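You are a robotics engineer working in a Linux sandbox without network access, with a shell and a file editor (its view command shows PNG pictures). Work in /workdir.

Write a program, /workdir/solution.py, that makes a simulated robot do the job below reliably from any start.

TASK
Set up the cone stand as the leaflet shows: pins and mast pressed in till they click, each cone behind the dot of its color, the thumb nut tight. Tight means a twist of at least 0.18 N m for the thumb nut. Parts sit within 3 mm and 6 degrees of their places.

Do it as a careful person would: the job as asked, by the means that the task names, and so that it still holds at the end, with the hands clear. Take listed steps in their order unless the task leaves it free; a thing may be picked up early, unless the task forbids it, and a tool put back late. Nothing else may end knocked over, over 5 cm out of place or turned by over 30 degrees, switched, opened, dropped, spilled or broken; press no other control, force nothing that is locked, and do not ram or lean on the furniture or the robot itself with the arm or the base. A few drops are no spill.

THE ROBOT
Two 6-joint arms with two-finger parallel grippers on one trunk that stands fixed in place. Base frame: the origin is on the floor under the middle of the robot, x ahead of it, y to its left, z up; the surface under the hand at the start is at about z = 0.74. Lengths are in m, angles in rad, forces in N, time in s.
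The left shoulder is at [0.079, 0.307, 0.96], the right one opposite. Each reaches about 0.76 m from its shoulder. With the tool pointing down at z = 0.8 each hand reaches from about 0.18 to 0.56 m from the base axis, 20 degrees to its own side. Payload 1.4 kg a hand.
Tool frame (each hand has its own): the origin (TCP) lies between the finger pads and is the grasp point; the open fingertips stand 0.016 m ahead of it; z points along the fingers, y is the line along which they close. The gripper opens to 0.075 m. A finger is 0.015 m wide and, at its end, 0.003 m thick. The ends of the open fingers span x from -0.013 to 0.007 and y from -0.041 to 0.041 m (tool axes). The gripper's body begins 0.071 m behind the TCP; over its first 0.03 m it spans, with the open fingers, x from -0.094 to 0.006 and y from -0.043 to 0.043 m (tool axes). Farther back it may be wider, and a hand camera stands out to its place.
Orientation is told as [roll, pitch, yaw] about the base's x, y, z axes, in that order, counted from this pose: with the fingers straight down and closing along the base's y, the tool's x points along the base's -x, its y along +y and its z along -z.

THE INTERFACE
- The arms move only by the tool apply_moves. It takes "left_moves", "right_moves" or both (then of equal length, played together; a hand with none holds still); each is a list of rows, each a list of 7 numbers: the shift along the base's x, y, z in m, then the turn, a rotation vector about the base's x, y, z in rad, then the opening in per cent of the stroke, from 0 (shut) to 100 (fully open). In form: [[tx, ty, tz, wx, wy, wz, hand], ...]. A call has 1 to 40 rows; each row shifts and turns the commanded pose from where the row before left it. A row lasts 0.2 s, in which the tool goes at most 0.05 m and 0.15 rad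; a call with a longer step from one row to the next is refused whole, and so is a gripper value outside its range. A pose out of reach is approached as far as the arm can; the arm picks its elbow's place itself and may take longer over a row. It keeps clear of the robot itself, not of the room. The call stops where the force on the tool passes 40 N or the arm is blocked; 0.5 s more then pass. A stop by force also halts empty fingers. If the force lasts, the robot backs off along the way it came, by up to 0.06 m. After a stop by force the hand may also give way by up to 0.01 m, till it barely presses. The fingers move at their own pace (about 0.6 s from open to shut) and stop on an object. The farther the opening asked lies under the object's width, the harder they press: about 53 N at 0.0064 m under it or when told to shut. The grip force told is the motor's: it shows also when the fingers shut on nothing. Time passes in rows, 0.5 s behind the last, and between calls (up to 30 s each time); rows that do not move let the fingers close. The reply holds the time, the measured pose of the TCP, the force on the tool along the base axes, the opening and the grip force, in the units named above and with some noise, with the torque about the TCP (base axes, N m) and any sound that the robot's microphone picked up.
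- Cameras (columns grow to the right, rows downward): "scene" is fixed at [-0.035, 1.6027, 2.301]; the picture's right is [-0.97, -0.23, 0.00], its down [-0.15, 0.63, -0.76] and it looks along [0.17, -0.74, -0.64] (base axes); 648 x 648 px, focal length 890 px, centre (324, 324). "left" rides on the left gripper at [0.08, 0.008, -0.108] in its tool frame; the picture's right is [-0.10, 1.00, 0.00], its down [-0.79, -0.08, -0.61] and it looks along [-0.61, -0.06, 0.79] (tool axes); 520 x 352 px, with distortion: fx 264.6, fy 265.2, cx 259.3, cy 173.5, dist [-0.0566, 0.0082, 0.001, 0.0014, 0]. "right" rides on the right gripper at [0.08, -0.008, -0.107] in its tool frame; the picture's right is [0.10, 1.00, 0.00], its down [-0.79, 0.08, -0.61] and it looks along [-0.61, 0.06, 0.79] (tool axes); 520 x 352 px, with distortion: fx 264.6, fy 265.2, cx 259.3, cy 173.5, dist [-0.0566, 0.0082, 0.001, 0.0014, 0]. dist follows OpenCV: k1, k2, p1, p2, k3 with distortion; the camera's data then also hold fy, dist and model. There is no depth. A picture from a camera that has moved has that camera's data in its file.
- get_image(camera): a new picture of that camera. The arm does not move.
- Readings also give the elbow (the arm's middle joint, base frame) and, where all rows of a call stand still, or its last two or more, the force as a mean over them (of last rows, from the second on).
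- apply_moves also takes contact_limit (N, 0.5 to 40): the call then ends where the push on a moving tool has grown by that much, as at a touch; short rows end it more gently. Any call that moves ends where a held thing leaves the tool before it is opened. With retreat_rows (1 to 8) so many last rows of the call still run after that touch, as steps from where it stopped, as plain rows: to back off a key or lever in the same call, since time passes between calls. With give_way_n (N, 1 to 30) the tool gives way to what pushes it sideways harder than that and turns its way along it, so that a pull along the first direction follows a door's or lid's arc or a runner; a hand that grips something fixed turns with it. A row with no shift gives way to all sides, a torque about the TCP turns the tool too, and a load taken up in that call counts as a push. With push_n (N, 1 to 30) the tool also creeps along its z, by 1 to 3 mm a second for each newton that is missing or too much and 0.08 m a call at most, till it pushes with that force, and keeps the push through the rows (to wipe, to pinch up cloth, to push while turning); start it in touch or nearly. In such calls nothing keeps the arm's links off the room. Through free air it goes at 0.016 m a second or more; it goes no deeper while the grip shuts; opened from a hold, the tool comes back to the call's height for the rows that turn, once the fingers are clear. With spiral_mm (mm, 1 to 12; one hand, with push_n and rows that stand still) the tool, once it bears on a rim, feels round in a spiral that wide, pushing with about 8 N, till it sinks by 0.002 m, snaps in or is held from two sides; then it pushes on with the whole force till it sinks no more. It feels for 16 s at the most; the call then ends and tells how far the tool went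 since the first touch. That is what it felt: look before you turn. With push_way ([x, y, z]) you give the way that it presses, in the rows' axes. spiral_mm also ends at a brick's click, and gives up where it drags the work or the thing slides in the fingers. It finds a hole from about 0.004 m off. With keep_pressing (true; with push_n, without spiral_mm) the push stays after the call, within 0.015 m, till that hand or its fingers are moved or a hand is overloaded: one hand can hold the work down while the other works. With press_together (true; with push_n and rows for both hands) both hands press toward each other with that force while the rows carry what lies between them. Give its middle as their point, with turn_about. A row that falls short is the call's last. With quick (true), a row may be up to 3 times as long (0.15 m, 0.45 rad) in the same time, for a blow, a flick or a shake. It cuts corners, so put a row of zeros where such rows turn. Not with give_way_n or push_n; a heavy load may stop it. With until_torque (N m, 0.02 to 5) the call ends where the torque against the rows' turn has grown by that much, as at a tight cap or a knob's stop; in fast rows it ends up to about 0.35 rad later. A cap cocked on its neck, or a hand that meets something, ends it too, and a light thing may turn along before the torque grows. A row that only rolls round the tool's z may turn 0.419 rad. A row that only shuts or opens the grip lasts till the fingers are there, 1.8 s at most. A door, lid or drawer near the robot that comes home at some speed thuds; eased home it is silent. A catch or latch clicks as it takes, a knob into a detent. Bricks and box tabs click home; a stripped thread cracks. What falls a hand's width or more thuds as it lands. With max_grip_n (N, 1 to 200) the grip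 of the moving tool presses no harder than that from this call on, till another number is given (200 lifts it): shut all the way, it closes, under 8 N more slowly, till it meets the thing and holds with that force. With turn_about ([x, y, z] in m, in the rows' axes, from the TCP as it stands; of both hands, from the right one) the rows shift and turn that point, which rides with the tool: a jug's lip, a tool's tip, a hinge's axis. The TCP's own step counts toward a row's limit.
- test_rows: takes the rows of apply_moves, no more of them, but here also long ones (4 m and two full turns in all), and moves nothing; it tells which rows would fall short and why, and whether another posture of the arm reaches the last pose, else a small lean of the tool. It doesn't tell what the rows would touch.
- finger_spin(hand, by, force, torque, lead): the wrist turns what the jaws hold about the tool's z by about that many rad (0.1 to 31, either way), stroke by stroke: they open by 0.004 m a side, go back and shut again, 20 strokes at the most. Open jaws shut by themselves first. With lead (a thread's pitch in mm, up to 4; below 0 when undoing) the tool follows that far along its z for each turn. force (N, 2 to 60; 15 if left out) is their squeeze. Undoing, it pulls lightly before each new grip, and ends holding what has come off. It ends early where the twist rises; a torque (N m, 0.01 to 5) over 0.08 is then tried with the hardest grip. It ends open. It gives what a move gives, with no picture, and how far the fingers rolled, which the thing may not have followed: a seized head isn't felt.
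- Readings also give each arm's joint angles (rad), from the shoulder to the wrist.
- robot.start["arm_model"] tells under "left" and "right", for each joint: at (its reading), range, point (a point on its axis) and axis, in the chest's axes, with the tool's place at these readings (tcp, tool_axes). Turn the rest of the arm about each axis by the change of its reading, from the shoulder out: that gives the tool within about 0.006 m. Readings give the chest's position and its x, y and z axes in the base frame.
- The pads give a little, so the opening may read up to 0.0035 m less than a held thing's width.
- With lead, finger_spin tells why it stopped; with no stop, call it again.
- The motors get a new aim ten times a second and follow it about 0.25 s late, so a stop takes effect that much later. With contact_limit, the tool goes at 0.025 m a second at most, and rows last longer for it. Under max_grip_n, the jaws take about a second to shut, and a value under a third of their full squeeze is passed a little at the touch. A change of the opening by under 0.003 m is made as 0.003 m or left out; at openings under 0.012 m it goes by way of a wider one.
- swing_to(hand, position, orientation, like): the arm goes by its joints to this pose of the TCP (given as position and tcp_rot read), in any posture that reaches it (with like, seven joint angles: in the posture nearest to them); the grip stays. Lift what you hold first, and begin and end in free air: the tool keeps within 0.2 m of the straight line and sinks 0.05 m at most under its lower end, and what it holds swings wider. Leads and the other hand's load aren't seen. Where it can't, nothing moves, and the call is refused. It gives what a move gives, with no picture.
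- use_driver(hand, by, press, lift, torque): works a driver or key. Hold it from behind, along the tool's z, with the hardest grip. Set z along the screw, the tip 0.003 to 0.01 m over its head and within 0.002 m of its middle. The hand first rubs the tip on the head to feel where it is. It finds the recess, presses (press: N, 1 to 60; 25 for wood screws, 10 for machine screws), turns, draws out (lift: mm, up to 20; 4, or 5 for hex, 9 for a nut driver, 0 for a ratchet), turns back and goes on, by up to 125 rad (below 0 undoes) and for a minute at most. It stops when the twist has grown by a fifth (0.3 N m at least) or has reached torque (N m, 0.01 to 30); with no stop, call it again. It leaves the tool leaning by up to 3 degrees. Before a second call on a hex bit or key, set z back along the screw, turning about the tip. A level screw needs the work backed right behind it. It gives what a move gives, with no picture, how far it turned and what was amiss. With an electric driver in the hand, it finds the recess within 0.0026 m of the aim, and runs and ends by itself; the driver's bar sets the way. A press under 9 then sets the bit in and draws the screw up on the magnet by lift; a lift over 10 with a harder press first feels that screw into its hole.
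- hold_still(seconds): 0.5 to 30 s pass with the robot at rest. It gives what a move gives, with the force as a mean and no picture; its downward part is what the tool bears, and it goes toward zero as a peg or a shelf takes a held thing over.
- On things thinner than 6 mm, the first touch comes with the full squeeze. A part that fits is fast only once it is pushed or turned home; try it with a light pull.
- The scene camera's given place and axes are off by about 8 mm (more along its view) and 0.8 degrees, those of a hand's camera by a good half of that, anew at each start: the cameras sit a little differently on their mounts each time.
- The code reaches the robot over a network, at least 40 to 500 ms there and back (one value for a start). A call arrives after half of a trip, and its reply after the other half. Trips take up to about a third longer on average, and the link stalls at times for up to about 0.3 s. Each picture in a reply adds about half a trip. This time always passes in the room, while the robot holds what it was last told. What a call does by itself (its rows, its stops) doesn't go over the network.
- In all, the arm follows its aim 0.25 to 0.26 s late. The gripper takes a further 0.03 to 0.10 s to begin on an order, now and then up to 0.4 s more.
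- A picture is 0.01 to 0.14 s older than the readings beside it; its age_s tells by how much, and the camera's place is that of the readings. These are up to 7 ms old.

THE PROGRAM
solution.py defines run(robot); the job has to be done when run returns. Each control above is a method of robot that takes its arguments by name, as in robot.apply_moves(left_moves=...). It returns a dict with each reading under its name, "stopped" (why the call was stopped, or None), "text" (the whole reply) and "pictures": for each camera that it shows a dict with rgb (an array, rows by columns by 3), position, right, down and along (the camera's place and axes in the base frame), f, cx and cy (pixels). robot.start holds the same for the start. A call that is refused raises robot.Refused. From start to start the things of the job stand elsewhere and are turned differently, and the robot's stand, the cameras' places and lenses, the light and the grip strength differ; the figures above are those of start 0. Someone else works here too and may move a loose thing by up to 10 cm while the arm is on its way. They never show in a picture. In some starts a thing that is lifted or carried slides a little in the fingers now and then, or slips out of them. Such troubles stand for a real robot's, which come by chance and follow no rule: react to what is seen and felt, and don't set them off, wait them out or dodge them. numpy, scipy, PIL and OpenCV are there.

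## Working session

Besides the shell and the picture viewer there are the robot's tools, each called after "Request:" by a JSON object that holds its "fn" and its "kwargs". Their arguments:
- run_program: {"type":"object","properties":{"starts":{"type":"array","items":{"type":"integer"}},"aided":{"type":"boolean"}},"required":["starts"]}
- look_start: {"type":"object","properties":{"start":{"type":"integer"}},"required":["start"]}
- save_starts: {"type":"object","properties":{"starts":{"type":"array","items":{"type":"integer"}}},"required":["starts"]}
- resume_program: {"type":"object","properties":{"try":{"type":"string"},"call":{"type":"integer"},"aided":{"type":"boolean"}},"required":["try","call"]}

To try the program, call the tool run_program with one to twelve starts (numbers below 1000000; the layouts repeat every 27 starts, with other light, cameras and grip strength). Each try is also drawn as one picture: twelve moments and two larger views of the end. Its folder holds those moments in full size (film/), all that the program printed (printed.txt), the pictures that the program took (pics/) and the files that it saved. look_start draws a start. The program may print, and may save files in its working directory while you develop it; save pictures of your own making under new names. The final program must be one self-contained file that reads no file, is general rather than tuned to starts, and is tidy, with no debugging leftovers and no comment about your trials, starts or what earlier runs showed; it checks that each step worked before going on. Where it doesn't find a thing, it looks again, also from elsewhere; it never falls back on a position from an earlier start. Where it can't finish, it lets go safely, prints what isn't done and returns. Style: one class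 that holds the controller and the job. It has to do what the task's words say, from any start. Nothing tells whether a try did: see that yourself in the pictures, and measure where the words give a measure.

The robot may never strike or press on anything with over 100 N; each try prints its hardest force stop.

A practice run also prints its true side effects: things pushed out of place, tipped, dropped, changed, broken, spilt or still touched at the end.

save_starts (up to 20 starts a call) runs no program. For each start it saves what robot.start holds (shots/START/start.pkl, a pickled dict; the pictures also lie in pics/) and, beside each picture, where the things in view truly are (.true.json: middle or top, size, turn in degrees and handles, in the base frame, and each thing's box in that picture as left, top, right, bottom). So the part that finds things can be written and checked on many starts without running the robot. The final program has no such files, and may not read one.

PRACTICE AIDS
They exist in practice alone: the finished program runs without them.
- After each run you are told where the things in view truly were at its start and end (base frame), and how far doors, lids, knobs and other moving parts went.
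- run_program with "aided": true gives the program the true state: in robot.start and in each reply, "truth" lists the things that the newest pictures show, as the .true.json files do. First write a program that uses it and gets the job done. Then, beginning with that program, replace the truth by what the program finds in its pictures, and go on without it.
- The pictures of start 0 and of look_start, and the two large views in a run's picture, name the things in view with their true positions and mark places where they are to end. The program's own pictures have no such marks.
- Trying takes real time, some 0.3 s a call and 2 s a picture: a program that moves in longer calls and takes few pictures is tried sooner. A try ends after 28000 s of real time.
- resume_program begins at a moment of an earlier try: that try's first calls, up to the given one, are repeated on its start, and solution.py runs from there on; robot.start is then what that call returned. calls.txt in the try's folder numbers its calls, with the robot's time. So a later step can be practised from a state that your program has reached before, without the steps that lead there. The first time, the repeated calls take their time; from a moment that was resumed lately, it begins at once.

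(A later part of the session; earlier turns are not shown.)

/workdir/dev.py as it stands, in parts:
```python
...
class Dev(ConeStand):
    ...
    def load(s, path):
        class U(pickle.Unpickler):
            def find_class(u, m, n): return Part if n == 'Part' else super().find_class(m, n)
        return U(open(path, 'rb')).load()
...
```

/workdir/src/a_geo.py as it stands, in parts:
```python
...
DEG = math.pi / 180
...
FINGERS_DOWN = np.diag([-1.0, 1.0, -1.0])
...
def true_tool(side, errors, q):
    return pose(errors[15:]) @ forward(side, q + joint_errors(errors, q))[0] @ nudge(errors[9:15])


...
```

```bash
cd /workdir; cat off.py | head -40; cat > t45.py <<'EOF'
import pickle,sys,numpy as np
exec(open('src/a_geo.py').read())
np.set_printoptions(precision=1,suppress=True,linewidth=200)
run,a,b,h=sys.argv[1],int(sys.argv[2]),int(sys.argv[3]),sys.argv[4]
d=pickle.load(open(f'runs/{run}/log.pkl','rb'))
st=[s for s in d['shots'] if s['n']<=a][-1]['state']; side=-1 if h=='left' else 1; e=st[:18] if h=='left' else st[18:36]
for n,name,r in d['calls']:
    if a<=n<=b and h+'_position' in r:
        T=true_tool(side,e,np.delete(r[h+'_joint angles'],2))
        print(n,r['time_s'],T[:3,3]*1000,'rpy',Rotation.from_matrix(T[:3,:3]@FINGERS_DOWN).as_euler('xyz')/DEG,r[h+'_opening'],r[h+'_ft_force'],r[h+'_ft_torque'])
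EOF
python3 t45.py 031_start43 620 642 left;python3 t45.py 031_start29 709 726 left
```

```text
import pickle,json,glob,sys,time,__main__
import os;_src=''.join(open(f).read() for f in sorted(glob.glob('/workdir/src/[a-z]_*.py')));open(f'/workdir/v/all{os.getpid()}','w').write(_src);os.replace(f'/workdir/v/all{os.getpid()}','/workdir/v/all.py');exec(compile(_src,'/workdir/v/all.py','exec'))
from shots import load
from mont import mont
np.set_printoptions(precision=1, suppress=True, linewidth=170)
def show(f): return f'{place_of(f)*1000} yaw {heading(f)/DEG:.1f} tilt {tilt_of(f)/DEG:.1f}'
def wide(x): return x.copy() if len(x)==39 else np.r_[x[:15],0,0,0,x[15:30],0,0,0,x[30:]]
def widen(s):
    if len(s.state)==33:
        s.state=wide(s.state);k=np.r_[0:15,18:33,36:39];d=np.eye(39)*1e-12;d[np.ix_(k,k)]=s.doubt;s.doubt=d
        for i,h in enumerate(s.hands): h.span=slice(18*i,18*i+18)
def stand(run):
    class R: start=pickle.load(open(f'shots/{int(run.split("start")[1])%27}/start.pkl','rb'))
    return ConeStand(R)
def toshot(s,r,keep=False):
    h=s.hands[r['hand']=='right']
    if not keep: s.state=wide(r['state']); h.mount=r['mount']
    h.q=r['q'];h.opening=r['opening']
    sh=make_shot(dict(rgb=r['rgb'],f=r['f'][0],fy=r['f'][1],cx=r['c'][0],cy=r['c'][1],dist=r['lens']),np.eye(4));sh.hand=h;sh.q=r['q'];sh.opening=r['opening'];o=s.other(h);oq=r.get('oq');oq=s.joints(o,r['other']) if oq is None else oq;o.q=oq;o.opening=r.get('oo',.075);sh.other=(o,oq,o.opening);s.mark_gripper(sh);sh.rec=r
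    return sh
def draw(sh,items,sc=2,crop=None,hidden=None):
    m=cv2.resize(sh.rgb[...,::-1].copy(),None,fx=sc,fy=sc,interpolation=cv2.INTER_CUBIC)
    for frame,outline,col in items:
        _,px,_,_=trace(sh,frame,outline)
        for p,v in zip(px,in_view(sh,px,hidden)):
            if v: cv2.circle(m,tuple(np.int32((p+.5)*sc-.5+.5)),1,col,-1) if sc>2.5 else m.__setitem__((int((p[1]+.5)*sc),int((p[0]+.5)*sc)),col)
    if crop is not None:
        u,v,r=crop;M=np.float32([[1,0,-(u-r)*sc],[0,1,-(v-r)*sc]]).round();m=cv2.warpAffine(m,M,(int(2*r*sc),int(2*r*sc)))
    return m
KINDS = {'spool pin': 'pin', 'square mast': 'mast', 'cone holder': 'holder', 'thread guide bar': 'bar', 'thumb nut': 'nut'}
def tparts(truth):
    out=[]
    for t in truth or ():
        kind='cone' if t['name'].endswith('thread cone') else KINDS.get(t['name'])
        if kind:
            p=Part(kind,t['name'].split()[0] if kind=='cone' else None);p.frame=shift(*t['centre'])@spin((t['yaw']+90)*DEG)@shift(z=-t['size'][2]/2);p.tilt=t['tilt'];out.append(p)
    return out
def residuals(sh,frame,outline,hidden=None,reach=3):
    pts,px,n,sd=trace(sh,frame,outline);o,c=find_edges(sh,px,n,sd,reach);v=in_view(sh,px,hidden)&(c>.08)
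    d=carry(inverse(sh.camera),pts)[:,2]
620 1166.8 [471.1  14.8 973.9] rpy [ -0.6 -32.5 -37. ] 0.0252 [5.0, -3.2, 1.0] [0.02, 0.09, 0.07]
623 1169.4 [471.   13.9 968.8] rpy [ -0.3 -32.7 -36.8] 0.0252 [0.0, 0.0, 1.0] [-0.04, -0.02, -0.05]
624 1170.8 [472.2  15.6 967.4] rpy [ -0.2 -32.6 -36.7] 0.0252 [-0.5, -0.6, 3.7] [0.0, 0.05, 0.03]
625 1172.8 [470.   12.8 967. ] rpy [ -0.4 -32.6 -37.2] 0.0252 [1.0, -0.2, 4.8] [-0.04, 0.0, 0.01]
626 1174.8 [470.4  15.8 962.4] rpy [ -0.4 -32.3 -36.2] 0.0252 [-1.1, 0.1, 4.9] [0.08, 0.21, 0.01]
629 1179.8 [470.6  16.  962.4] rpy [ -0.3 -32.3 -36.2] 0.0252 [-2.1, 0.5, 3.7] [0.07, 0.18, -0.04]
630 1181.5 [470.7  15.4 963.1] rpy [ -0.4 -32.5 -36.2] 0.0381 [1.8, -2.1, 1.5] [0.03, 0.03, 0.01]
631 1183.9 [473.4  15.6 954.9] rpy [ -3.1 -35.   18.6] 0.0381 [-3.8, 4.6, 0.4] [-0.08, -0.08, -0.11]
632 1185.1 [472.9  14.4 954.4] rpy [ -2.8 -34.3  18.4] 0.0381 [-1.8, 3.1, 2.9] [0.03, -0.06, -0.04]
633 1186.3 [473.2  13.7 954. ] rpy [ -2.2 -34.3  18.1] 0.0381 [-3.0, 7.1, 3.5] [-0.04, -0.09, -0.08]
634 1187.7 [471.8  14.3 955.5] rpy [ -1.  -34.4   2.1] 0.0381 [3.8, -3.2, 6.8] [0.12, -0.08, 0.15]
635 1189.5 [468.   15.8 955. ] rpy [ -0.3 -34.  -28.6] 0.0381 [2.9, -3.2, 6.6] [0.15, -0.03, 0.19]
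636 1191.3 [462.4  21.2 954.4] rpy [ -1.2 -32.1 -58. ] 0.0381 [-7.6, 4.7, 5.8] [0.09, -0.18, 0.16]
637 1193.1 [463.6  28.9 954.1] rpy [ -2.3 -32.1 -86.4] 0.0381 [-7.8, 5.9, 4.3] [0.04, -0.12, 0.14]
638 1194.1 [463.6  28.9 954.1] rpy [ -2.3 -32.1 -86.4] 0.0381 [-6.9, 6.0, 4.2] [0.09, -0.08, 0.14]
639 1198.1 [475.1   8.4 954. ] rpy [ -2.5 -35.1  17.8] 0.0381 [-3.4, 5.3, 3.0] [0.03, -0.1, -0.08]
640 1199.3 [476.2   9.4 953.8] rpy [ -2.3 -34.2  17.9] 0.0381 [-4.2, 5.0, 3.3] [0.23, -0.11, -0.03]
641 1200.5 [475.4   7.6 953.6] rpy [ -2.5 -34.1  18.1] 0.0381 [1.9, 1.1, 5.7] [0.18, 0.01, 0.0]
642 1202.7 [475.1  11.1 954.2] rpy [ -1.5 -34.2  17.7] 0.024 [-2.8, 6.4, 2.5] [0.04, -0.16, 0.0]
709 1283.6 [476.1  73.2 963.3] rpy [ -0.2 -17.8 -84.3] 0.0245 [-8.1, 3.6, 0.1] [-0.1, -0.19, 0.1]
710 1284.8 [473.4  73.7 958.4] rpy [ -1.6 -17.5 -83.9] 0.0382 [-4.7, 3.0, -1.3] [0.0, -0.13, 0.04]
711 1288.7 [471.2  68.2 963.6] rpy [ -0.2 -18.6  20.1] 0.0382 [-6.5, 6.6, -4.6] [-0.09, -0.03, -0.09]
712 1290.6 [472.   66.4 964.3] rpy [ -0.1 -18.5  20.2] 0.0245 [-6.6, 5.6, -0.1] [-0.13, -0.09, 0.01]
713 1294.9 [476.7  73.5 963.7] rpy [ -0.5 -17.7 -84.3] 0.0245 [-1.7, 1.1, 2.9] [-0.01, -0.12, 0.08]
714 1296.0 [472.2  74.8 956.7] rpy [ -2.4 -16.8 -83.8] 0.0382 [-6.8, 3.1, -3.2] [0.01, -0.14, 0.08]
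715 1300.0 [472.   68.  965.7] rpy [ -0.4 -18.5  20.4] 0.0382 [-6.8, 4.7, -3.0] [-0.08, -0.03, -0.08]
716 1301.9 [473.1  67.6 966.1] rpy [ -0.  -18.7  20.4] 0.0245 [0.8, 0.4, 1.8] [0.02, 0.01, -0.01]
717 1305.6 [476.4  72.4 965. ] rpy [ -0.1 -17.7 -84.6] 0.0245 [-7.9, 3.6, -0.6] [0.01, -0.11, 0.13]
718 1307.2 [475.4  72.3 962.7] rpy [ -0.4 -17.5 -84.5] 0.0385 [3.5, -0.8, 1.0] [0.03, 0.05, 0.0]
719 1311.1 [463.4  68.2 956.1] rpy [  0.5 -18.7  19.8] 0.0385 [-7.7, 6.5, -2.3] [-0.11, -0.02, -0.09]
720 1312.2 [464.1  69.7 955.3] rpy [  0.8 -18.2  19.7] 0.0385 [-6.5, 3.3, 0.0] [-0.01, -0.11, 0.04]
721 1313.4 [464.8  70.4 955.2] rpy [  1.3 -17.8  19.6] 0.0385 [-3.8, 2.2, 2.3] [-0.05, -0.12, -0.01]
722 1315.3 [465.8  67.  953.5] rpy [  0.5 -17.5  19.7] 0.0245 [-7.9, 2.7, 0.4] [0.01, -0.13, 0.03]
723 1319.1 [473.6  81.4 953.3] rpy [ -0.6 -17.7 -83. ] 0.0245 [-7.4, 4.7, 1.4] [-0.07, -0.1, 0.14]
724 1320.3 [472.1  79.8 947. ] rpy [ -1.8 -17.8 -83.3] 0.0385 [-4.5, 2.2, -1.1] [0.03, -0.08, 0.07]
725 1324.3 [428.   46.3 942.6] rpy [ 0.6 -8.5  8. ] 0.0418 [-12.8, 3.2, -0.9] [-0.65, -0.48, -1.7]
726 1325.4 [441.2  59.4 944.6] rpy [  1.3 -10.8  14.9] 0.0396 [-1.9, -6.5, -1.6] [-0.13, -0.1, -0.87]
```

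```bash
cd /workdir; grep -n "TROUBLE" runs/031_start39/log.txt | cut -c1-200; awk '/GRASP nut  right/{f=1} f' runs/031_start39/log.txt | grep -v "fit sight" | tail -75 | cut -c1-130
```

```text
436:[465 t946] TROUBLE RuntimeError('the cone has been moved') ['fit_next:2304', 'take:1921', 'hold:1913', 'grasp:2453', 'grasp:1892', 'sight:1959', 'check_surroundings:1538']
525:[565 t1134] TROUBLE RuntimeError('the bar has left the fingers') ['fit_next:2304', 'take:1934', 'slide:1101', 'follow:1091', 'check_hold:2322']
645:[759 t1566] TROUBLE RuntimeError('the nut has left the fingers') ['fit_next:2298', 'refit:2479', 'refit:2007', 'finish:2103', 'screw_down:2157', 'swing:2136', 'follow:1091', 'check_hold:2322']
661:[791 t1629] TROUBLE RuntimeError('the nut has left the fingers') ['fit_next:2298', 'refit:2479', 'refit:2007', 'finish:2103', 'screw_down:2157', 'swing:2136', 'follow:1091', 'check_hold:2322']
677:[823 t1692] TROUBLE RuntimeError('the nut has left the fingers') ['fit_next:2298', 'refit:2479', 'refit:2007', 'finish:2103', 'screw_down:2157', 'swing:2136', 'follow:1091', 'check_hold:2322']
694:[856 t1756] TROUBLE RuntimeError('the nut has left the fingers') ['fit_next:2298', 'refit:2479', 'refit:2007', 'finish:2103', 'screw_down:2157', 'swing:2136', 'follow:1091', 'check_hold:2322']
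697:[866 t1773] TROUBLE RuntimeError('the nut does not go home') ['fit_next:2298', 'refit:2479', 'refit:2001']
700:[873 t1785] TROUBLE RuntimeError('the nut does not go home') ['fit_next:2298', 'refit:2479', 'refit:2001']
703:[880 t1797] TROUBLE RuntimeError('the nut does not go home') ['fit_next:2298', 'refit:2479', 'refit:2001']
706:[887 t1810] TROUBLE RuntimeError('the nut does not go home') ['fit_next:2298', 'refit:2479', 'refit:2001']
[727 t1497]     swing -60->60 h 0.9 Tz -0.06 lag -0.004 open 37.4 [-0.1  0.6 -1.5]
[729 t1500]     swing 60->45 h 0.8 Tz 0.07 lag 0.008 open 24.8 [-0.8  2.5 -0.3]
[730 t1503]     swing 45->10 h 0.7 Tz 0.08 lag 0.003 open 24.8 [1.  2.  0.1]
[731 t1505]     swing 10->-25 h 0.6 Tz 0.13 lag 0.005 open 24.8 [ 1.7  0.9 -1.2]
[732 t1507]     swing -25->-60 h 0.6 Tz 0.13 lag -0.000 open 24.8 [ 2.9  0.4 -0.8]
[734 t1512]     swing -60->60 h 0.6 Tz -0.08 lag -0.001 open 38.1 [-0.4 -1.1  0.5]
[736 t1516]     swing 60->45 h 0.5 Tz 0.10 lag 0.005 open 24.1 [-0.8  1.9  0.6]
[737 t1518]     swing 45->10 h 0.4 Tz 0.11 lag 0.004 open 24.1 [0.2 1.8 0.3]
[738 t1520]     swing 10->-25 h 0.3 Tz 0.16 lag -0.000 open 24.1 [ 1.1  1.2 -0.2]
[739 t1522]     swing -25->-60 h 0.2 Tz 0.12 lag 0.004 open 24.1 [2.4 0.4 0.2]
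[741 t1528]     swing -60->60 h 0.2 Tz -0.05 lag 0.001 open 38.1 [0.4 0.3 0.3]
[743 t1531]     swing 60->45 h 0.2 Tz 0.06 lag 0.002 open 24.5 [-0.6  2.6  0.3]
[744 t1533]     swing 45->10 h 0.1 Tz 0.04 lag 0.009 open 24.5 [1.1 2.1 0.2]
[745 t1535]     swing 10->-25 h 0.0 Tz 0.10 lag 0.001 open 24.5 [2.  1.2 0. ]
[746 t1538]     swing -25->-60 h 0.0 Tz 0.19 lag 0.014 open 24.1 [2.8 0.3 0.3]
[748 t1543]     swing -60->60 h 0.0 Tz -0.05 lag 0.000 open 38.1 [-0.2 -0.6 -1.3]
[750 t1547]     swing 60->45 h 0.0 Tz 0.20 lag 0.020 open 24.1 [-0.4  4.1 -0.8]
[751 t1550]     swing 45->10 h 0.0 Tz 0.20 lag 0.022 open 24.5 [ 1.9  2.7 -1.1]
[752 t1552]     swing 10->-25 h 0.0 Tz 0.29 lag 0.014 open 24.8 [-1.1  0.6 -1.8]
[754 t1556]     swing -25->60 h 0.0 Tz -0.06 lag 0.002 open 37.8 [-0.3  0.9  0.1]
[756 t1560]     swing 60->45 h 0.0 Tz 0.18 lag 0.020 open 24.1 [1.1 5.3 1.6]
[757 t1562]    >> stopped in row 6 (right hand): the held thing left the tool; the commanded pose is now the measured one
[759 t1566] TROUBLE RuntimeError('the nut has left the fingers') ['fit_next:2298', 'refit:2479', 'refit:2007', 'finish:2103', 'scr
[759 t1566] recover
[769 t1582] REFIT nut
[769 t1582] GRASP nut  right az 30 lean 44 follow 1 roll 0 past 0 ease 0.28 [448.5  25.5 945.5] yaw 4.3 tilt 0.0
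[778 t1601]   shut 23.8
[780 t1605]     swing 0->60 h 6.5 Tz -0.02 lag 0.003 open 37.8 [ 0.9 -0.1  2.3]
[781 t1607]     swing 60->45 h 6.5 Tz 0.14 lag 0.003 open 37.8 [-0.7  0.1 -4.8]
[782 t1609]     swing 45->10 h 6.5 Tz 0.06 lag 0.009 open 37.8 [-0.4 -0.4 -4.1]
[783 t1611]     swing 10->-25 h 6.5 Tz 0.03 lag 0.005 open 37.8 [-0.1 -0.7 -1.5]
[784 t1613]     swing -25->-60 h 6.5 Tz 0.04 lag 0.002 open 37.8 [-0.2 -1.  -0.1]
[786 t1618]     swing -60->60 h 6.5 Tz -0.10 lag 0.002 open 37.8 [ 0.7  0.3 -1. ]
[788 t1622]     swing 60->45 h 6.5 Tz 0.09 lag 0.019 open 24.5 [-0.3  1.9 -1.4]
[789 t1626]    >> stopped in row 6 (right hand): the held thing left the tool; the commanded pose is now the measured one
[791 t1629] TROUBLE RuntimeError('the nut has left the fingers') ['fit_next:2298', 'refit:2479', 'refit:2007', 'finish:2103', 'scr
[791 t1629] recover
[801 t1645] REFIT nut
[801 t1645] GRASP nut  right az 30 lean 44 follow 1 roll 0 past 0 ease 0.28 [448.6  25.6 945.5] yaw 4.3 tilt 0.0
[810 t1664]   shut 23.8
[812 t1668]     swing 0->60 h 6.5 Tz -0.08 lag 0.000 open 37.8 [ 0.9 -0.8  1.1]
[813 t1670]     swing 60->45 h 6.5 Tz 0.13 lag 0.005 open 37.8 [ 0.2  0.5 -2.2]
[814 t1672]     swing 45->10 h 6.5 Tz 0.04 lag 0.006 open 37.8 [ 0.5 -0.3 -2.6]
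[815 t1674]     swing 10->-25 h 6.5 Tz 0.02 lag 0.007 open 37.8 [ 0.5 -0.2  0.1]
[816 t1676]     swing -25->-60 h 6.5 Tz 0.06 lag 0.006 open 37.8 [-0.8 -1.   0.2]
[818 t1682]     swing -60->60 h 6.5 Tz -0.09 lag 0.003 open 37.8 [ 0.1  0.5 -0.2]
[820 t1686]     swing 60->45 h 6.5 Tz 0.03 lag 0.013 open 24.5 [ 0.6  0.7 -0.5]
[821 t1689]    >> stopped in row 6 (right hand): the held thing left the tool; the commanded pose is now the measured one
[823 t1692] TROUBLE RuntimeError('the nut has left the fingers') ['fit_next:2298', 'refit:2479', 'refit:2007', 'finish:2103', 'scr
[823 t1692] recover
[833 t1708] REFIT nut
[833 t1708] GRASP nut  right az 30 lean 44 follow 1 roll 0 past 0 ease 0.28 [448.6  25.7 945.5] yaw 4.2 tilt 0.0
[842 t1727]   shut 23.8
[844 t1731]     swing -0->60 h 6.5 Tz -0.06 lag -0.005 open 37.8 [ 1.2 -0.2  2.8]
[845 t1732]     swing 60->60 h 6.5 Tz -0.01 lag 0.002 open 37.8 [-1.2  0.2 -0.8]
[846 t1734]     swing 60->45 h 6.5 Tz 0.08 lag 0.005 open 37.8 [ 0.5 -0.5 -3.4]
[847 t1736]     swing 45->10 h 6.5 Tz 0.11 lag 0.004 open 37.8 [-0.2 -1.8 -3.9]
[848 t1738]     swing 10->-25 h 6.5 Tz 0.07 lag 0.006 open 37.8 [ 0.8 -1.1 -0.7]
[849 t1740]     swing -25->-60 h 6.5 Tz 0.06 lag 0.007 open 37.8 [-0.2 -1.4  0.9]
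[851 t1746]     swing -60->60 h 6.5 Tz -0.06 lag -0.003 open 37.8 [ 1.3 -0.3  0.4]
[853 t1749]     swing 60->45 h 6.5 Tz 0.18 lag 0.020 open 24.5 [-0.2  1.8 -0.3]
[854 t1752]    >> stopped in row 6 (right hand): the held thing left the tool; the commanded pose is now the measured one
[856 t1756] TROUBLE RuntimeError('the nut has left the fingers') ['fit_next:2298', 'refit:2479', 'refit:2007', 'finish:2103', 'scr
[856 t1756] recover
[866 t1773] REFIT nut
[866 t1773] TROUBLE RuntimeError('the nut does not go home') ['fit_next:2298', 'refit:2479', 'refit:2001']
[866 t1773] recover
[873 t1785] REFIT nut
[873 t1785] TROUBLE RuntimeError('the nut does not go home') ['fit_next:2298', 'refit:2479', 'refit:2001']
[873 t1785] recover
[880 t1797] REFIT nut
[880 t1797] TROUBLE RuntimeError('the nut does not go home') ['fit_next:2298', 'refit:2479', 'refit:2001']
[880 t1797] recover
[887 t1810] REFIT nut
[887 t1810] TROUBLE RuntimeError('the nut does not go home') ['fit_next:2298', 'refit:2479', 'refit:2001']
```

```bash
cd /workdir; grep -n -A14 "^GRIPS" src/c_parts.py; cat t37.py; for r in runs/030_* runs/031_start{58,59,34,37,41,44}; do echo "$r $(grep 'GRASP nut' $r/log.txt | tail -1 | cut -d' ' -f4-10)"; grep swing $r/log.txt | tail -7 | awk '{printf "   %s T%s l%s o%s;", $4,$8,$10,$12} END{print ""}'; done
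```

```text
281:GRIPS = {'pin': grip_spec(62, 0, 11.5, 38, 24, 60, 0.1, (25, 18, 32, 38, 44, 50)),
282-         'holder': grip_spec(27, 0, 39, 54, 25, 30, 0.15, (12, 3, 20, 28, 35, 41, 46)),
283-         'cone': grip_spec(66, 0, 45, 66, 25, 20, 0.3, (15, 5, 23, 30, 36, 42, 48)),
284-         'mast': grip_spec(140, 0, 11.5, 38, 44, 60, 0.55, (18, 10, 25, 31, 37, 43, 49), range(0, 360, 90)),
285-         'bar': grip_spec(12, 9, 22, 36, 30, 40, 0.3, (15, 5, 23, 30, 35, 40, 44), (90, 270), (0, 180)),
286-         'nut': grip_spec(11.5, 9, 25, 42, 30, 28, 0.05, (20, 12, 26, 32, 38, 44)),
287-         'socket': grip_spec(17, 4, 30, 56, 0, 50, 0.0, (20, 10, 28, 35, 41, 47), (0,))}
288-# Further grips, good only for fetching a part from where it is hard to reach: the lean (degrees), and how
289-# far past the part's middle the pads lie (mm).
290-FETCHING = {'holder': [(41, -9), (46, -9), (50, -9), (54, -9)], 'cone': [(54, 0), (54, -9), (62, -9)],
291-            'bar': [(-8, 0), *itertools.product((-8, 5, 20, 35), (-90, -45, 45, 90))], 'nut': [(48, 0)]}
292-HOVER = 0.012
293-# Where a part is tried, one after the other, against where it should fit: x, y and yaw on a widening spiral.
294-PECKS = [np.array([0.6 * MM * k ** 0.5 * math.cos(2.4 * k), 0.6 * MM * k ** 0.5 * math.sin(2.4 * k),
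295-                   2.5 * DEG * math.sin(1.1 * k)]) for k in (0, 0, *range(19))]
import re,glob,numpy as np
for f in sorted(glob.glob('runs/02[78]_*/log.txt')):
    idle={};out=[]
    for l in open(f):
        if 'GRASP' in l: idle={};out.append('|') if out else 0
        m=re.search(r'swing (\S+)->(\S+) h (\S+) Tz (\S+) lag (\S+) open (\S+)',l)
        if not m: continue
        a,b,h,T,lag,o=map(float,m.groups());t=(T+10*lag)/2
        if b>=a: continue
        if o>30: idle[b]=t
        elif b in idle: out.append(f'{(t-idle[b])*100:.0f}')
    if len(out)>5: print(f[5:-8],' '.join(out).strip('| '))
runs/030_start27 nut  right az 30 lean 20
   45->10 T0.11 l0.013 o24.4;   10->-25 T0.08 l0.012 o24.4;   -25->-60 T0.06 l0.012 o24.4;   -60->60 T-0.04 l0.000 o38.4;   60->45 T0.30 l0.030 o25.1;   45->60 T-0.07 l0.004 o38.0;   60->45 T0.52 l0.048 o24.6;
runs/030_start28 nut  right az 22 lean 20
   45->5 T0.08 l0.009 o24.2;   5->-35 T0.09 l0.011 o24.2;   -35->-75 T0.16 l0.013 o24.2;   -75->60 T-0.05 l0.008 o37.8;   60->45 T0.37 l0.032 o24.6;   45->60 T-0.02 l0.001 o37.8;   60->45 T0.44 l0.045 o24.2;
runs/030_start30 nut  right az 30 lean 26
   10->-25 T0.10 l0.004 o24.1;   -25->-60 T0.18 l0.004 o24.1;   -60->60 T-0.10 l0.002 o38.1;   60->45 T0.07 l0.009 o24.1;   45->10 T0.33 l0.032 o24.7;   10->60 T-0.01 l0.001 o37.6;   60->45 T0.32 l0.031 o24.8;
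runs/030_start31 

runs/030_start32 

runs/030_start33 nut  left az -30 lean 44
   60->45 T0.28 l0.026 o24.4;   45->60 T-0.02 l-0.001 o38.4;   60->45 T0.26 l0.022 o23.9;   45->60 T-0.05 l0.005 o38.0;   60->45 T0.29 l0.023 o23.9;   45->60 T-0.10 l-0.002 o38.0;   60->45 T0.41 l0.028 o23.7;
runs/030_start35 nut  left az 90 lean 26
   -90->-128 T0.08 l0.017 o24.2;   -128->-165 T0.08 l0.010 o24.2;   -165->-75 T-0.04 l0.003 o38.1;   -75->-90 T0.18 l0.014 o24.2;   -90->-128 T0.34 l0.039 o24.8;   -128->-75 T-0.08 l-0.003 o37.8;   -75->-90 T0.41 l0.048 o24.8;
runs/030_start40 nut  right az 30 lean 38
   45->10 T0.07 l-0.004 o24.8;   10->-25 T0.07 l0.003 o24.8;   -25->-60 T0.17 l0.003 o24.8;   -60->60 T-0.01 l0.003 o37.8;   60->45 T0.37 l0.027 o24.8;   45->60 T-0.06 l-0.002 o38.2;   60->45 T0.41 l0.032 o24.1;
runs/030_start42 nut  left az 75 lean 38
   -150->-180 T0.04 l-0.003 o25.1;   -180->-75 T-0.10 l-0.003 o38.0;   -75->-90 T0.09 l0.018 o25.1;   -90->-120 T0.13 l0.016 o25.1;   -120->-150 T0.22 l0.017 o24.1;   -150->-75 T-0.04 l0.002 o38.0;   -75->-90 T0.33 l0.028 o24.1;
runs/030_start46 nut  right az 30 lean 32
   45->10 T0.08 l0.004 o24.8;   10->-25 T0.08 l0.002 o24.8;   -25->-60 T0.13 l0.007 o24.8;   -60->60 T-0.11 l0.000 o37.6;   60->45 T0.27 l0.027 o25.1;   45->60 T-0.02 l-0.003 o38.0;   60->45 T0.40 l0.040 o24.1;
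runs/030_start48 nut  left az 90 lean 20
   -75->-90 T0.13 l0.010 o24.8;   -90->-128 T0.09 l0.008 o24.8;   -128->-165 T0.17 l0.020 o24.1;   -165->-75 T-0.07 l-0.004 o38.1;   -75->-90 T0.22 l0.026 o24.8;   -90->-75 T-0.10 l-0.001 o37.8;   -75->-90 T0.33 l0.034 o24.8;
runs/030_start53 

runs/031_start58 nut  left az 90 lean 20
   -90->-128 T0.05 l0.007 o24.3;   -128->-165 T0.19 l0.016 o24.0;   -165->-75 T-0.05 l-0.004 o38.1;   -75->-90 T0.17 l0.017 o24.0;   -90->-128 T0.37 l0.040 o25.1;   -128->-75 T-0.09 l0.007 o38.1;   -75->-90 T0.75 l0.068 o24.3;
runs/031_start59 nut  right az 38 lean 44
   -25->-60 T0.04 l0.014 o24.7;   -60->60 T-0.08 l0.004 o37.9;   60->45 T0.30 l0.017 o24.0;   45->60 T-0.03 l-0.005 o37.9;   60->45 T0.24 l0.020 o23.8;   45->60 T-0.03 l0.004 o37.9;   60->45 T0.36 l0.022 o25.0;
runs/031_start34 nut  right az 22 lean 20
   75->75 T-0.03 l0.006 o38.0;   75->75 T0.04 l-0.001 o38.0;   75->60 T0.17 l0.021 o24.5;   60->20 T0.37 l0.044 o25.0;   20->75 T-0.03 l0.001 o38.0;   75->75 T-0.03 l-0.002 o38.0;   75->60 T0.65 l0.065 o24.3;
runs/031_start37 nut  left az 90 lean 26
   -128->-165 T0.09 l0.009 o24.3;   -165->-75 T-0.05 l0.002 o38.2;   -75->-75 T0.06 l0.001 o38.2;   -75->-90 T0.12 l0.014 o24.5;   -90->-128 T0.47 l0.040 o25.0;   -128->-75 T-0.13 l0.000 o37.9;   -75->-90 T0.44 l0.046 o24.5;
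runs/031_start41 nut  left az 75 lean 38
   -75->-90 T0.11 l0.011 o24.2;   -90->-128 T0.08 l0.016 o23.9;   -128->-165 T0.09 l0.008 o23.9;   -165->-75 T-0.06 l-0.003 o38.0;   -75->-90 T0.31 l0.019 o25.1;   -90->-75 T-0.09 l0.000 o38.0;   -75->-90 T0.53 l0.041 o24.6;
runs/031_start44 nut  right az 38 lean 38
   45->5 T0.06 l0.004 o24.1;   5->-35 T0.08 l0.003 o24.1;   -35->-75 T0.09 l0.011 o24.1;   -75->60 T0.03 l0.004 o38.1;   60->45 T0.29 l0.018 o25.1;   45->60 T-0.05 l-0.002 o37.9;   60->45 T0.33 l0.025 o23.9;
```

```bash
cd /workdir; for s in 29 59 80 38 37 58 36 44 34 41 43; do echo == $s; grep -n "TROUBLE" runs/031_start$s/log.txt | grep -v "does not find the base" | cut -c1-230; done
```

```text
== 29
95:[126 t248] TROUBLE LinAlgError('0-dimensional array given. Array must be at least two-dimensional') ['fit_next:2304', 'take:1921', 'hold:1913', 'grasp:2453', 'grasp:1896', 'sight:1959', 'check_surroundings:1533', 'relocate:1513
104:[142 t274] TROUBLE LinAlgError('0-dimensional array given. Array must be at least two-dimensional') ['fit_next:2304', 'take:1921', 'hold:1913', 'grasp:2453', 'grasp:1896', 'sight:1959', 'check_surroundings:1533', 'relocate:151
163:[197 t380] TROUBLE RuntimeError('the holder has been moved') ['fit_next:2304', 'take:1921', 'hold:1913', 'grasp:2453', 'grasp:1896', 'sight:1959', 'check_surroundings:1538']
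265:[295 t561] TROUBLE RuntimeError('the fingers did not close on the holder') ['fit_next:2304', 'take:1921', 'hold:1913', 'grasp:2453', 'grasp:1907']
331:[380 t708] TROUBLE RuntimeError('the fingers did not close on the holder') ['fit_next:2304', 'take:1921', 'hold:1913', 'grasp:2453', 'grasp:1907']
826:[1008 t1741] TROUBLE RuntimeError('the nut has not stayed in its place') ['fit_next:2311', 'deliver:2460', 'deliver:1981', 'finish:2105', 'confirm:2477', 'confirm:2191']
== 59
311:[333 t721] TROUBLE RuntimeError('the left arm was stopped (out of reach)') ['fit_next:2311', 'deliver:2460', 'deliver:1980', 'insert:2033', 'line_up:2064', 'hover:2056', 'stroke:1109', 'follow:1094']
529:[581 t1222] TROUBLE RuntimeError('the stand does not show where it was') ['fit_next:2311', 'deliver:2460', 'deliver:1980', 'insert:2030', 'measure:2465', 'measure:1619']
566:[628 t1330] TROUBLE RuntimeError('the stand does not show where it was') ['fit_next:2311', 'deliver:2460', 'deliver:1980', 'insert:2039', 'measure:2465', 'measure:1619']
571:[641 t1368] TROUBLE RuntimeError('the stand does not show where it was') ['fit_next:2311', 'deliver:2460', 'deliver:1980', 'insert:2030', 'measure:2465', 'measure:1619']
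576:[653 t1402] TROUBLE RuntimeError('the stand does not show where it was') ['fit_next:2311', 'deliver:2460', 'deliver:1980', 'insert:2030', 'measure:2465', 'measure:1619']
581:[665 t1435] TROUBLE RuntimeError('the stand does not show where it was') ['fit_next:2311', 'deliver:2460', 'deliver:1980', 'insert:2030', 'measure:2465', 'measure:1619']
== 80
546:[579 t1008] TROUBLE RuntimeError('the bar does not show in the fingers') ['fit_next:2304', 'take:1929', 'measure:2465', 'measure:1621']
552:[588 t1033] TROUBLE RuntimeError('the bar does not show in the fingers') ['fit_next:2311', 'deliver:2460', 'deliver:1980', 'insert:2030', 'measure:2465', 'measure:1621']
558:[597 t1059] TROUBLE RuntimeError('the bar does not show in the fingers') ['fit_next:2311', 'deliver:2460', 'deliver:1980', 'insert:2030', 'measure:2465', 'measure:1621']
604:[658 t1167] TROUBLE RuntimeError('the nut has been moved') ['fit_next:2304', 'take:1921', 'hold:1913', 'grasp:2453', 'grasp:1892', 'sight:1959', 'check_surroundings:1538']
== 38
289:[309 t557] TROUBLE RuntimeError('the right arm was stopped (out of reach)') ['fit_next:2304', 'take:1921', 'hold:1913', 'grasp:2453', 'grasp:1895', 'slide:1101', 'follow:1094']
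293:[322 t585] TROUBLE RuntimeError('there is no room to take the holder that way') ['fit_next:2304', 'take:1921', 'hold:1913', 'grasp:2453', 'grasp:1892', 'sight:1968']
299:[338 t617] TROUBLE RuntimeError('the right arm was stopped (out of reach)') ['fit_next:2304', 'take:1921', 'hold:1913', 'grasp:2453', 'grasp:1895', 'slide:1101', 'follow:1094']
591:[687 t1219] TROUBLE RuntimeError('the nut has left the fingers') ['fit_next:2311', 'deliver:2460', 'deliver:1981', 'finish:2103', 'screw_down:2157', 'swing:2136', 'follow:1091', 'check_hold:2322']
== 37
273:[290 t512] TROUBLE RuntimeError('the holder has been moved') ['fit_next:2304', 'take:1921', 'hold:1913', 'grasp:2453', 'grasp:1892', 'sight:1959', 'check_surroundings:1538']
== 58
296:[322 t609] TROUBLE RuntimeError('there is no room to take the holder that way') ['fit_next:2304', 'take:1921', 'hold:1913', 'grasp:2453', 'grasp:1892', 'sight:1968']
330:[368 t698] TROUBLE RuntimeError('the cone has been moved') ['fit_next:2304', 'take:1921', 'hold:1913', 'grasp:2453', 'grasp:1896', 'sight:1959', 'check_surroundings:1538']
== 36
521:[562 t1014] TROUBLE RuntimeError('the bar has left the fingers') ['fit_next:2311', 'deliver:2460', 'deliver:1979', 'travel:1203', 'follow:1091', 'check_hold:2322']
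829:[997 t1700] TROUBLE RuntimeError('the nut has not stayed in its place') ['fit_next:2311', 'deliver:2460', 'deliver:1981', 'finish:2105', 'confirm:2477', 'confirm:2191']
== 44
30:[78 t150] TROUBLE RuntimeError('the bar has left the fingers') ['fit_next:2295', 'bring_base_near:2226', 'deliver:2460', 'deliver:1979', 'travel:1203', 'follow:1091', 'check_hold:2322']
394:[453 t808] TROUBLE RuntimeError('the cone has left the fingers') ['fit_next:2311', 'deliver:2460', 'deliver:1979', 'travel:1203', 'follow:1091', 'check_hold:2322']
437:[509 t902] TROUBLE RuntimeError('the right arm was stopped (stopped in row 12 (right hand): the held thing left the tool; the commanded pose is now the measured one)') ['fit_next:2311', 'deliver:2460', 'deliver:1979', 'travel:
439:[512 t905] TROUBLE RuntimeError('the cone has left the fingers') ['recover:2328', 'check_hold:2322']
== 34
== 41
== 43
534:[588 t1108] TROUBLE RuntimeError('the nut has been moved') ['fit_next:2304', 'take:1921', 'hold:1913', 'grasp:2453', 'grasp:1892', 'sight:1959', 'check_surroundings:1538']
604:[688 t1277] TROUBLE RuntimeError('the nut has not stayed in its place') ['fit_next:2311', 'deliver:2460', 'deliver:1981', 'finish:2105', 'confirm:2477', 'confirm:2191']
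```

```bash
cd /workdir; cat src/b_vis.py
```

```text
# --------------------------------------------------------------------------------- pictures

def make_shot(picture, camera):
    """A picture with its lens, the camera's pose and the layers that the edge search uses."""
    rgb = np.ascontiguousarray(picture['rgb'])
    smooth = cv2.GaussianBlur(rgb.astype(np.float32), (0, 0), 0.8)
    logs = cv2.GaussianBlur(np.log(smooth + 15), (0, 0), 1.0)
    return Record(rgb=rgb, smooth=smooth, camera=camera, hidden=np.zeros(rgb.shape[:2], np.uint8),
                  slope_u=cv2.Sobel(logs, -1, 1, 0) / 8, slope_v=cv2.Sobel(logs, -1, 0, 1) / 8,
                  focal=np.array([picture['f'], picture.get('fy', picture['f'])]),
                  centre=np.array([picture['cx'], picture['cy']]),
                  lens=np.array(picture.get('dist', np.zeros(5)), float))


def project(shot, points):
    """Pixels of points; those far outside the view all land outside the picture."""
    local = carry(inverse(shot.camera), points)
    flat = np.clip(local[..., :2] / np.maximum(local[..., 2:], 1e-3), -1.6, 1.6)
    x, y = flat[..., 0], flat[..., 1]
    k1, k2, p1, p2, k3 = shot.lens
    r = x * x + y * y
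    gain = 1 + r * (k1 + r * (k2 + r * k3))
    bent = np.stack([x * gain + 2 * p1 * x * y + p2 * (r + 2 * x * x),
                     y * gain + 2 * p2 * x * y + p1 * (r + 2 * y * y)], -1)
    return bent * shot.focal + shot.centre


def rays(shot, pixels):
    matrix = np.array([[shot.focal[0], 0, shot.centre[0]], [0, shot.focal[1], shot.centre[1]],
                       [0, 0, 1]])
    flat = cv2.undistortPoints(np.reshape(pixels, (-1, 1, 2)).astype(float), matrix, shot.lens)
    return np.c_[flat[:, 0], np.ones(len(flat))] @ shot.camera[:3, :3].T


def on_level(shot, pixels, height):
    """Where the rays of pixels meet a level plane."""
    way, eye = rays(shot, pixels), place_of(shot.camera)
    return eye + way * (height - eye[2]) / np.minimum(way[:, 2:], -1e-3)


def sample(layer, pixels):
    grid = np.float32(pixels).reshape(-1, pixels.shape[-2], 2)
    values = cv2.remap(layer, grid, None, cv2.INTER_LINEAR)
    return values.reshape(pixels.shape[:-1] + layer.shape[2:])


def in_view(shot, pixels, hidden=None):
    hidden = shot.hidden if hidden is None else hidden
    size = np.array(hidden.shape[::-1])
    index = np.clip(np.round(pixels), 0, size - 1).astype(int)
    inside = ((pixels > 3) & (pixels < size - 4)).all(-1)
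    return inside & (hidden[index[..., 1], index[..., 0]] == 0)


def cover(mask, shot, points, border=2):
    """Marks the convex hull of points in a mask."""
    hull = cv2.convexHull(np.int32(np.round(project(shot, points))))
    cv2.fillConvexPoly(mask, hull, 1)
    cv2.polylines(mask, [hull], True, 1, 2 * border + 1)


# An outline is an array of rows (point, tangent, shade).  Seen from the camera, it runs
# counterclockwise round what it bounds; shade is 1 where that is darker than its surround,
# -1 where it is lighter and 0 where it may be either.

def line(start, end, count, shade=0):
    start, end = np.array(start, float), np.array(end, float)
    steps = (np.arange(count)[:, None] + 1) / (count + 1)
    return np.c_[start + steps * (end - start), np.tile([*unit(end - start), shade], (count, 1))]


def arc(centre, radius, count, shade=0, middle=0.0, half=math.pi):
    angles = middle + half * (2 * np.arange(count) + 1 - count) / count
    out = np.c_[np.cos(angles), np.sin(angles), np.zeros(count)]
    return np.c_[centre + radius * out, np.cross(UP, out), np.full(count, shade)]


def frame_lines(centre, half_x, half_y, counts, shade=0):
    corners = centre + np.array([[1, -1, 0], [1, 1, 0], [-1, 1, 0], [-1, -1, 0]]) * (half_x, half_y, 0)
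    return np.vstack([line(corners[i], corners[(i + 1) % 4], counts[i % 2], shade) for i in range(4)])


def trace(shot, frame, outline):
    """Points, pixels, outward normals and shades of an outline at a pose."""
    rows = outline(carry(inverse(frame), place_of(shot.camera)))
    points = carry(frame, rows[:, :3])
    pixels = project(shot, points)
    along = unit(project(shot, points + 1e-4 * rows[:, 3:6] @ frame[:3, :3].T) - pixels)
    return points, pixels, np.c_[-along[:, 1], along[:, 0]], rows[:, 6]


def edge_strength(shot, pixels, normals, shades):
    """0 to 1: how clearly an edge of the right direction and shade lies at each pixel."""
    du, dv = sample(shot.slope_u, pixels), sample(shot.slope_v, pixels)
    across = du * normals[:, :1] + dv * normals[:, 1:]
    along = dv * normals[:, :1] - du * normals[:, 1:]
    right_way = across.sum(-1) * shades >= 0
    return np.clip((norm(across) - 0.7 * norm(along)) * right_way / 0.08, 0, 1)


def best_shift(views, frames, outline, offsets):
    """The pose, among all shifted by the offsets, whose outline lies best on edges in the views."""
    def scores(frame, shot, hidden):
        points, _, normals, shades = trace(shot, frame, outline)
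        pixels = project(shot, points + offsets[:, None])
        seen = in_view(shot, pixels, hidden)
        return (edge_strength(shot, pixels, normals, shades) * seen).sum(1) / (
            0.7 * seen.sum(1) + 0.3 * seen.sum(1).max() + 1)

    table = np.array([sum(scores(frame, *view) for view in views) for frame in frames])
    row, column = np.unravel_index(table.argmax(), table.shape)
    return pose(offsets[column]) @ frames[row]


def grid(step, *reaches):
    axes = [np.arange(-round(reach / step), round(reach / step) + 1) * step for reach in reaches]
    return np.stack(np.meshgrid(*axes), -1).reshape(-1, len(reaches))


def find_edges(shot, pixels, normals, shades, reach):
    """Offset along each normal of the strongest edge within reach, and its contrast."""
    steps = np.arange(-reach - 1, reach + 1.01, 0.5)
    profile = sample(shot.smooth, pixels[:, None] + steps[:, None] * normals[:, None])
    rise = profile[:, 2:] - profile[:, :-2]
    height = norm(rise) * (rise.sum(-1) * shades[:, None] >= 0)
    steps = steps[1:-1]
    peak = (height[:, 1:-1] >= height[:, :-2]) & (height[:, 1:-1] >= height[:, 2:])
    best = (peak * height[:, 1:-1] / (1 + (steps[1:-1] / reach) ** 2)).argmax(1)
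    rows = np.arange(len(pixels))
    before, top, after = height[rows, best], height[rows, best + 1], height[rows, best + 2]
    offsets = steps[best + 1] + 0.25 * (before - after) / np.minimum(before - 2 * top + after, -1e-6)
    found = peak[rows, best]
    return np.where(found, offsets, 0), found * top / (profile[rows, best + 2].mean(-1) + 15)


def sighting(shot, hidden, outline, frame, lever=np.eye(6)):
    """An outline that should show at a pose in a shot; the lever turns the unknowns into its move."""
    return Record(shot=shot, hidden=hidden, outline=outline, frame=frame, lever=lever)


def adjust(sights, doubt, reaches=(5, 4, 3, 2, 2)):
    """Finds the unknowns that lay all sights' outlines on edges; doubt is their covariance before.

    Light and blur make things look a little wider or slimmer, so each sight's swell is fitted too.
    Returns the unknowns and their covariance.  Each sight is left with its fitted pose, the count of
    its points in view, and the number and the share of those that found an edge.
    """
    size = len(doubt)
    known = block_diag(np.linalg.inv(doubt), np.eye(len(sights)) / 0.6 ** 2)
    state = np.zeros(len(known))

    def misses(k, extra=0.0):
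        sight = sights[k]
        frame = sight.frame @ nudge(sight.lever @ state[:size] + extra)
        return ((project(sight.shot, carry(frame, sight.points)) - sight.goals) * sight.normals).sum(1) + state[size + k]

    for reach in reaches:
        for sight in sights:
            frame = sight.frame @ nudge(sight.lever @ state[:size])
            points, pixels, normals, shades = trace(sight.shot, frame, sight.outline)
            offsets, contrast = find_edges(sight.shot, pixels, normals, shades, reach)
            seen = in_view(sight.shot, pixels, sight.hidden)
            sight.points, sight.normals = carry(inverse(frame), points)[seen], normals[seen]
            sight.goals = (pixels + offsets[:, None] * normals)[seen]
            sight.trust = np.clip((contrast[seen] - 0.03) / 0.12, 0, 1)
        for _ in range(3):
            information, pull = known, known @ state
            for k, sight in enumerate(sights):
                miss = misses(k)
                slopes = np.zeros((len(state), len(miss)))
                slopes[:size] = sight.lever.T @ [(misses(k, 1e-5 * axis) - miss) / 1e-5 for axis in np.eye(6)]
                slopes[size + k] = 1
                weighted = slopes * sight.trust / (1 + (3 * miss / reach) ** 2) ** 2 / 0.6 ** 2
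                information, pull = information + weighted @ slopes.T, pull + weighted @ miss
            state = state - np.linalg.solve(information, pull)
    for k, sight in enumerate(sights):
        sight.count, sight.hits = len(sight.trust), int(((abs(misses(k)) < 0.8) & (sight.trust > 0.15)).sum())
        sight.share, sight.frame = sight.hits / max(sight.count, 1), sight.frame @ nudge(sight.lever @ state[:size])
    return state[:size], np.linalg.inv(information)[:size, :size]


def fit_outline(view, outline, start, doubt, reaches=(4, 3, 2, 2)):
    """Fits one outline in a view, which is a shot and the mask of what is hidden in it."""
    fit = sighting(*view, outline, start)
    fit.doubt = adjust([fit], doubt, reaches)[1]
    return fit


# ---------------------------------------------------------------------------------- gripper

# The open fingers' outline as the left camera sees it (mm, tool frame); the right is its mirror.
FINGER_CORNERS = np.array([
    (7.5, -66.3, -63.7), (7.0, -45.0, -11.6), (7.0, -40.2, 15.8), (6.0, -37.9, 16.3),
    (-6.0, -37.4, 15.0), (-60.5, -39.7, -52.4), (-67.2, 41.2, -46.7), (-6.0, 37.4, 14.3),
    (5.6, 37.9, 16.9), (6.9, 40.2, 16.1), (7.2, 45.0, -11.9), (7.2, 62.4, -53.4),
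    (8.5, 2.8, -64.3), (7.9, 27.5, -63.9)]) * MM
FINGER_EDGES = [(0, 1, 10), (1, 2, 6), (2, 3, 2), (3, 4, 3), (4, 5, 14), (6, 7, 14), (7, 8, 3),
                (8, 9, 2), (9, 10, 6), (10, 11, 10), (12, 13, 6)]
STROKE = 0.075


def finger_outline(side):
    corners = FINGER_CORNERS * (1, -side, 1)
    rows = np.vstack([line(corners[a], corners[b], count, 1) for a, b, count in FINGER_EDGES])
    rows[:, 3:6] *= side
    return lambda eye: rows


def gripper_pieces(opening):
    """Corners of convex pieces that together fill the gripper, in the tool frame."""
    tip = [(7, 0, 16.5), (7, 3, 16.5), (-6, 0, 15.5), (-6, 3, 15.5)]
    knee = [(7.5, 0, -12), (7.5, 8, -12), (-30, 0, -12), (-30, 5, -12)]
    root = [(8, 2, -53), (8, 28, -53), (8, 2, -75), (8, 30, -75), (-75, 2, -60), (-75, 30, -75)]
    pieces = [(np.array(piece) * MM + (0, opening / 2, 0)) * (1, s, 1)
              for piece in (tip + knee, knee + root) for s in (-1, 1)]
    wide = max(0.05, opening / 2 + 0.03)
    return pieces + [np.array([(x, y, z) for x in (0.009, -0.09) for y in (-wide, wide)
                               for z in (-0.062, -0.1)])]


# ------------------------------------------------------------------------------------- base
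# Its frame lies on the table under its middle; x points away from the row of dots.

BASE_HALF = (0.066, 0.146)
BASE_TOP, SOCKET_TOP = 0.021, 0.045
SLOTS = np.array([1.5, 0.5, -0.5, -1.5]) * 0.072
HOLES = np.array([(-0.016, y, BASE_TOP) for y in SLOTS])
DOTS = np.array([(-0.056, y, BASE_TOP) for y in SLOTS])
SOCKET = np.array([0.043, 0.0, SOCKET_TOP])
PLAIN = np.array([(x, y, BASE_TOP) for x in (-0.036, 0.005) for y in np.linspace(-0.13, 0.13, 9)])
BASE_EDGES = np.vstack([arc(hole, 4 * MM, 16, 1) for hole in HOLES]
                       + [arc(dot, 5.9 * MM, 20, 1) for dot in DOTS]
                       + [frame_lines(SOCKET, 6.3 * MM, 6.3 * MM, (5, 5), 1),
                          frame_lines(SOCKET, 14.9 * MM, 14.9 * MM, (6, 6))])
BASE_RIM = frame_lines(UP * BASE_TOP, *BASE_HALF, (30, 14))
# How much red, green and blue a spot of each colour takes from the base's cream.
SPOTS = {'yellow': (0.05, 0.25, 0.97), 'green': (0.71, 0.37, 0.59), 'red': (0.2, 0.71, 0.68),
         'blue': (0.79, 0.59, 0.16), 'dark': (0.56, 0.57, 0.6)}


def base_outline(eye):
    """The base's marks and upper edges, but for those that lie close to a lower edge as seen from an eye."""
    way = eye - BASE_RIM[:, :3]
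    out = (way * np.cross(BASE_RIM[:, 3:6], UP)).sum(1)
    side = BASE_TOP * out / np.hypot(out, way[:, 2]) / norm(way)
    return np.vstack([BASE_EDGES, BASE_RIM[(side < 0.0015) | (side > 0.02)]])


def base_marks(shot):
    """Small spots on a light ground: their pixels, places and colour names."""
    low = shot.smooth.min(2)
    marks = []
    for size in (15, 41):
        kernel = cv2.getStructuringElement(cv2.MORPH_RECT, (size, size))
        ground = cv2.morphologyEx(shot.smooth, cv2.MORPH_CLOSE, kernel)
        spots = np.uint8((low < 0.74 * ground.min(2)) & (shot.hidden == 0))
        count, labels, stats, middles = cv2.connectedComponentsWithStats(spots)
        for index in range(1, count):
            left, top, width, height, area = stats[index]
            if area < 6 or max(width, height) > 1.3 * size or area < 0.5 * width * height:
                continue
            place = on_level(shot, middles[index], TABLE + BASE_TOP)[0]
            depth = carry(inverse(shot.camera), place)[2]
            if not 4 * MM < max(width, height) * depth / shot.focal[0] < 22 * MM:
                continue
            u, v = np.round(middles[index]).astype(int)
            loss = unit(1 - shot.smooth[v, u] / (ground[v, u] + 1))
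            name = min(SPOTS, key=lambda key: norm(loss - SPOTS[key]))
            if all(norm(mark.pixel - middles[index]) > 3 for mark in marks):
                marks.append(Record(pixel=middles[index], place=place, colour=name))
    return marks


def find_base(shot, colours=None):
    """The base's rough pose and its dots' colours from left to right, or None.

    With the colours known, two dots are enough; without them all four have to show.
    """
    marks = base_marks(shot)
    dots = [mark for mark in marks if mark.colour != 'dark']
    if len(dots) < 2:
        return None
    places = np.array([complex(*mark.place[:2]) for mark in marks])
    model = np.array([complex(*point[:2]) for point in (*DOTS, *HOLES)])
    best = None
    for one in dots:
        for other in dots:
            slots = (0, 3) if colours is None else [colours.index(m.colour) for m in (one, other)]
            if slots[0] >= slots[1]:
                continue
            start, end = complex(*one.place[:2]), complex(*other.place[:2])
            factor = (end - start) / (model[slots[1]] - model[slots[0]])
            if not 0.8 < abs(factor) < 1.25 or abs(np.angle(factor)) > 60 * DEG:
                continue
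            apart = abs((start + factor * (model - model[slots[0]]))[:, None] - places)
            match = [marks[row.argmin()] if row.min() < 8 * MM else None for row in apart]
            names = [mark and mark.colour for mark in match[:4]]
            if colours is None and set(names) != set(SPOTS) - {'dark'}:
                continue
            names = colours or names
            pairs = [(point, mark.pixel) for point, mark, name
                     in zip((*DOTS, *HOLES), match, names + ['dark'] * 4) if mark and mark.colour == name]
            if best is None or len(pairs) > len(best[0]):
                middle = start - factor * model[slots[0]]
                best = pairs, shift(middle.real, middle.imag, TABLE) @ spin(np.angle(factor)), names
    if best is None:
        return None
    pairs, start, names = best
    points, pixels = map(np.array, zip(*pairs))
    frame, known = start, np.linalg.inv(spread(0.05, 0.05, 0.01, 0.04, 0.04, 0.3))
    for _ in range(6):
        miss = (project(shot, carry(frame, points)) - pixels).ravel()
        slopes = np.array([(project(shot, carry(frame @ nudge(1e-5 * axis), points)) - pixels).ravel()
                           - miss for axis in np.eye(6)]) / 1e-5
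        frame = frame @ nudge(-np.linalg.solve(known + slopes @ slopes.T,
                                               slopes @ miss + known @ gap(start, frame)))
    return Record(frame=frame, colours=names, marks=len(pairs))
```

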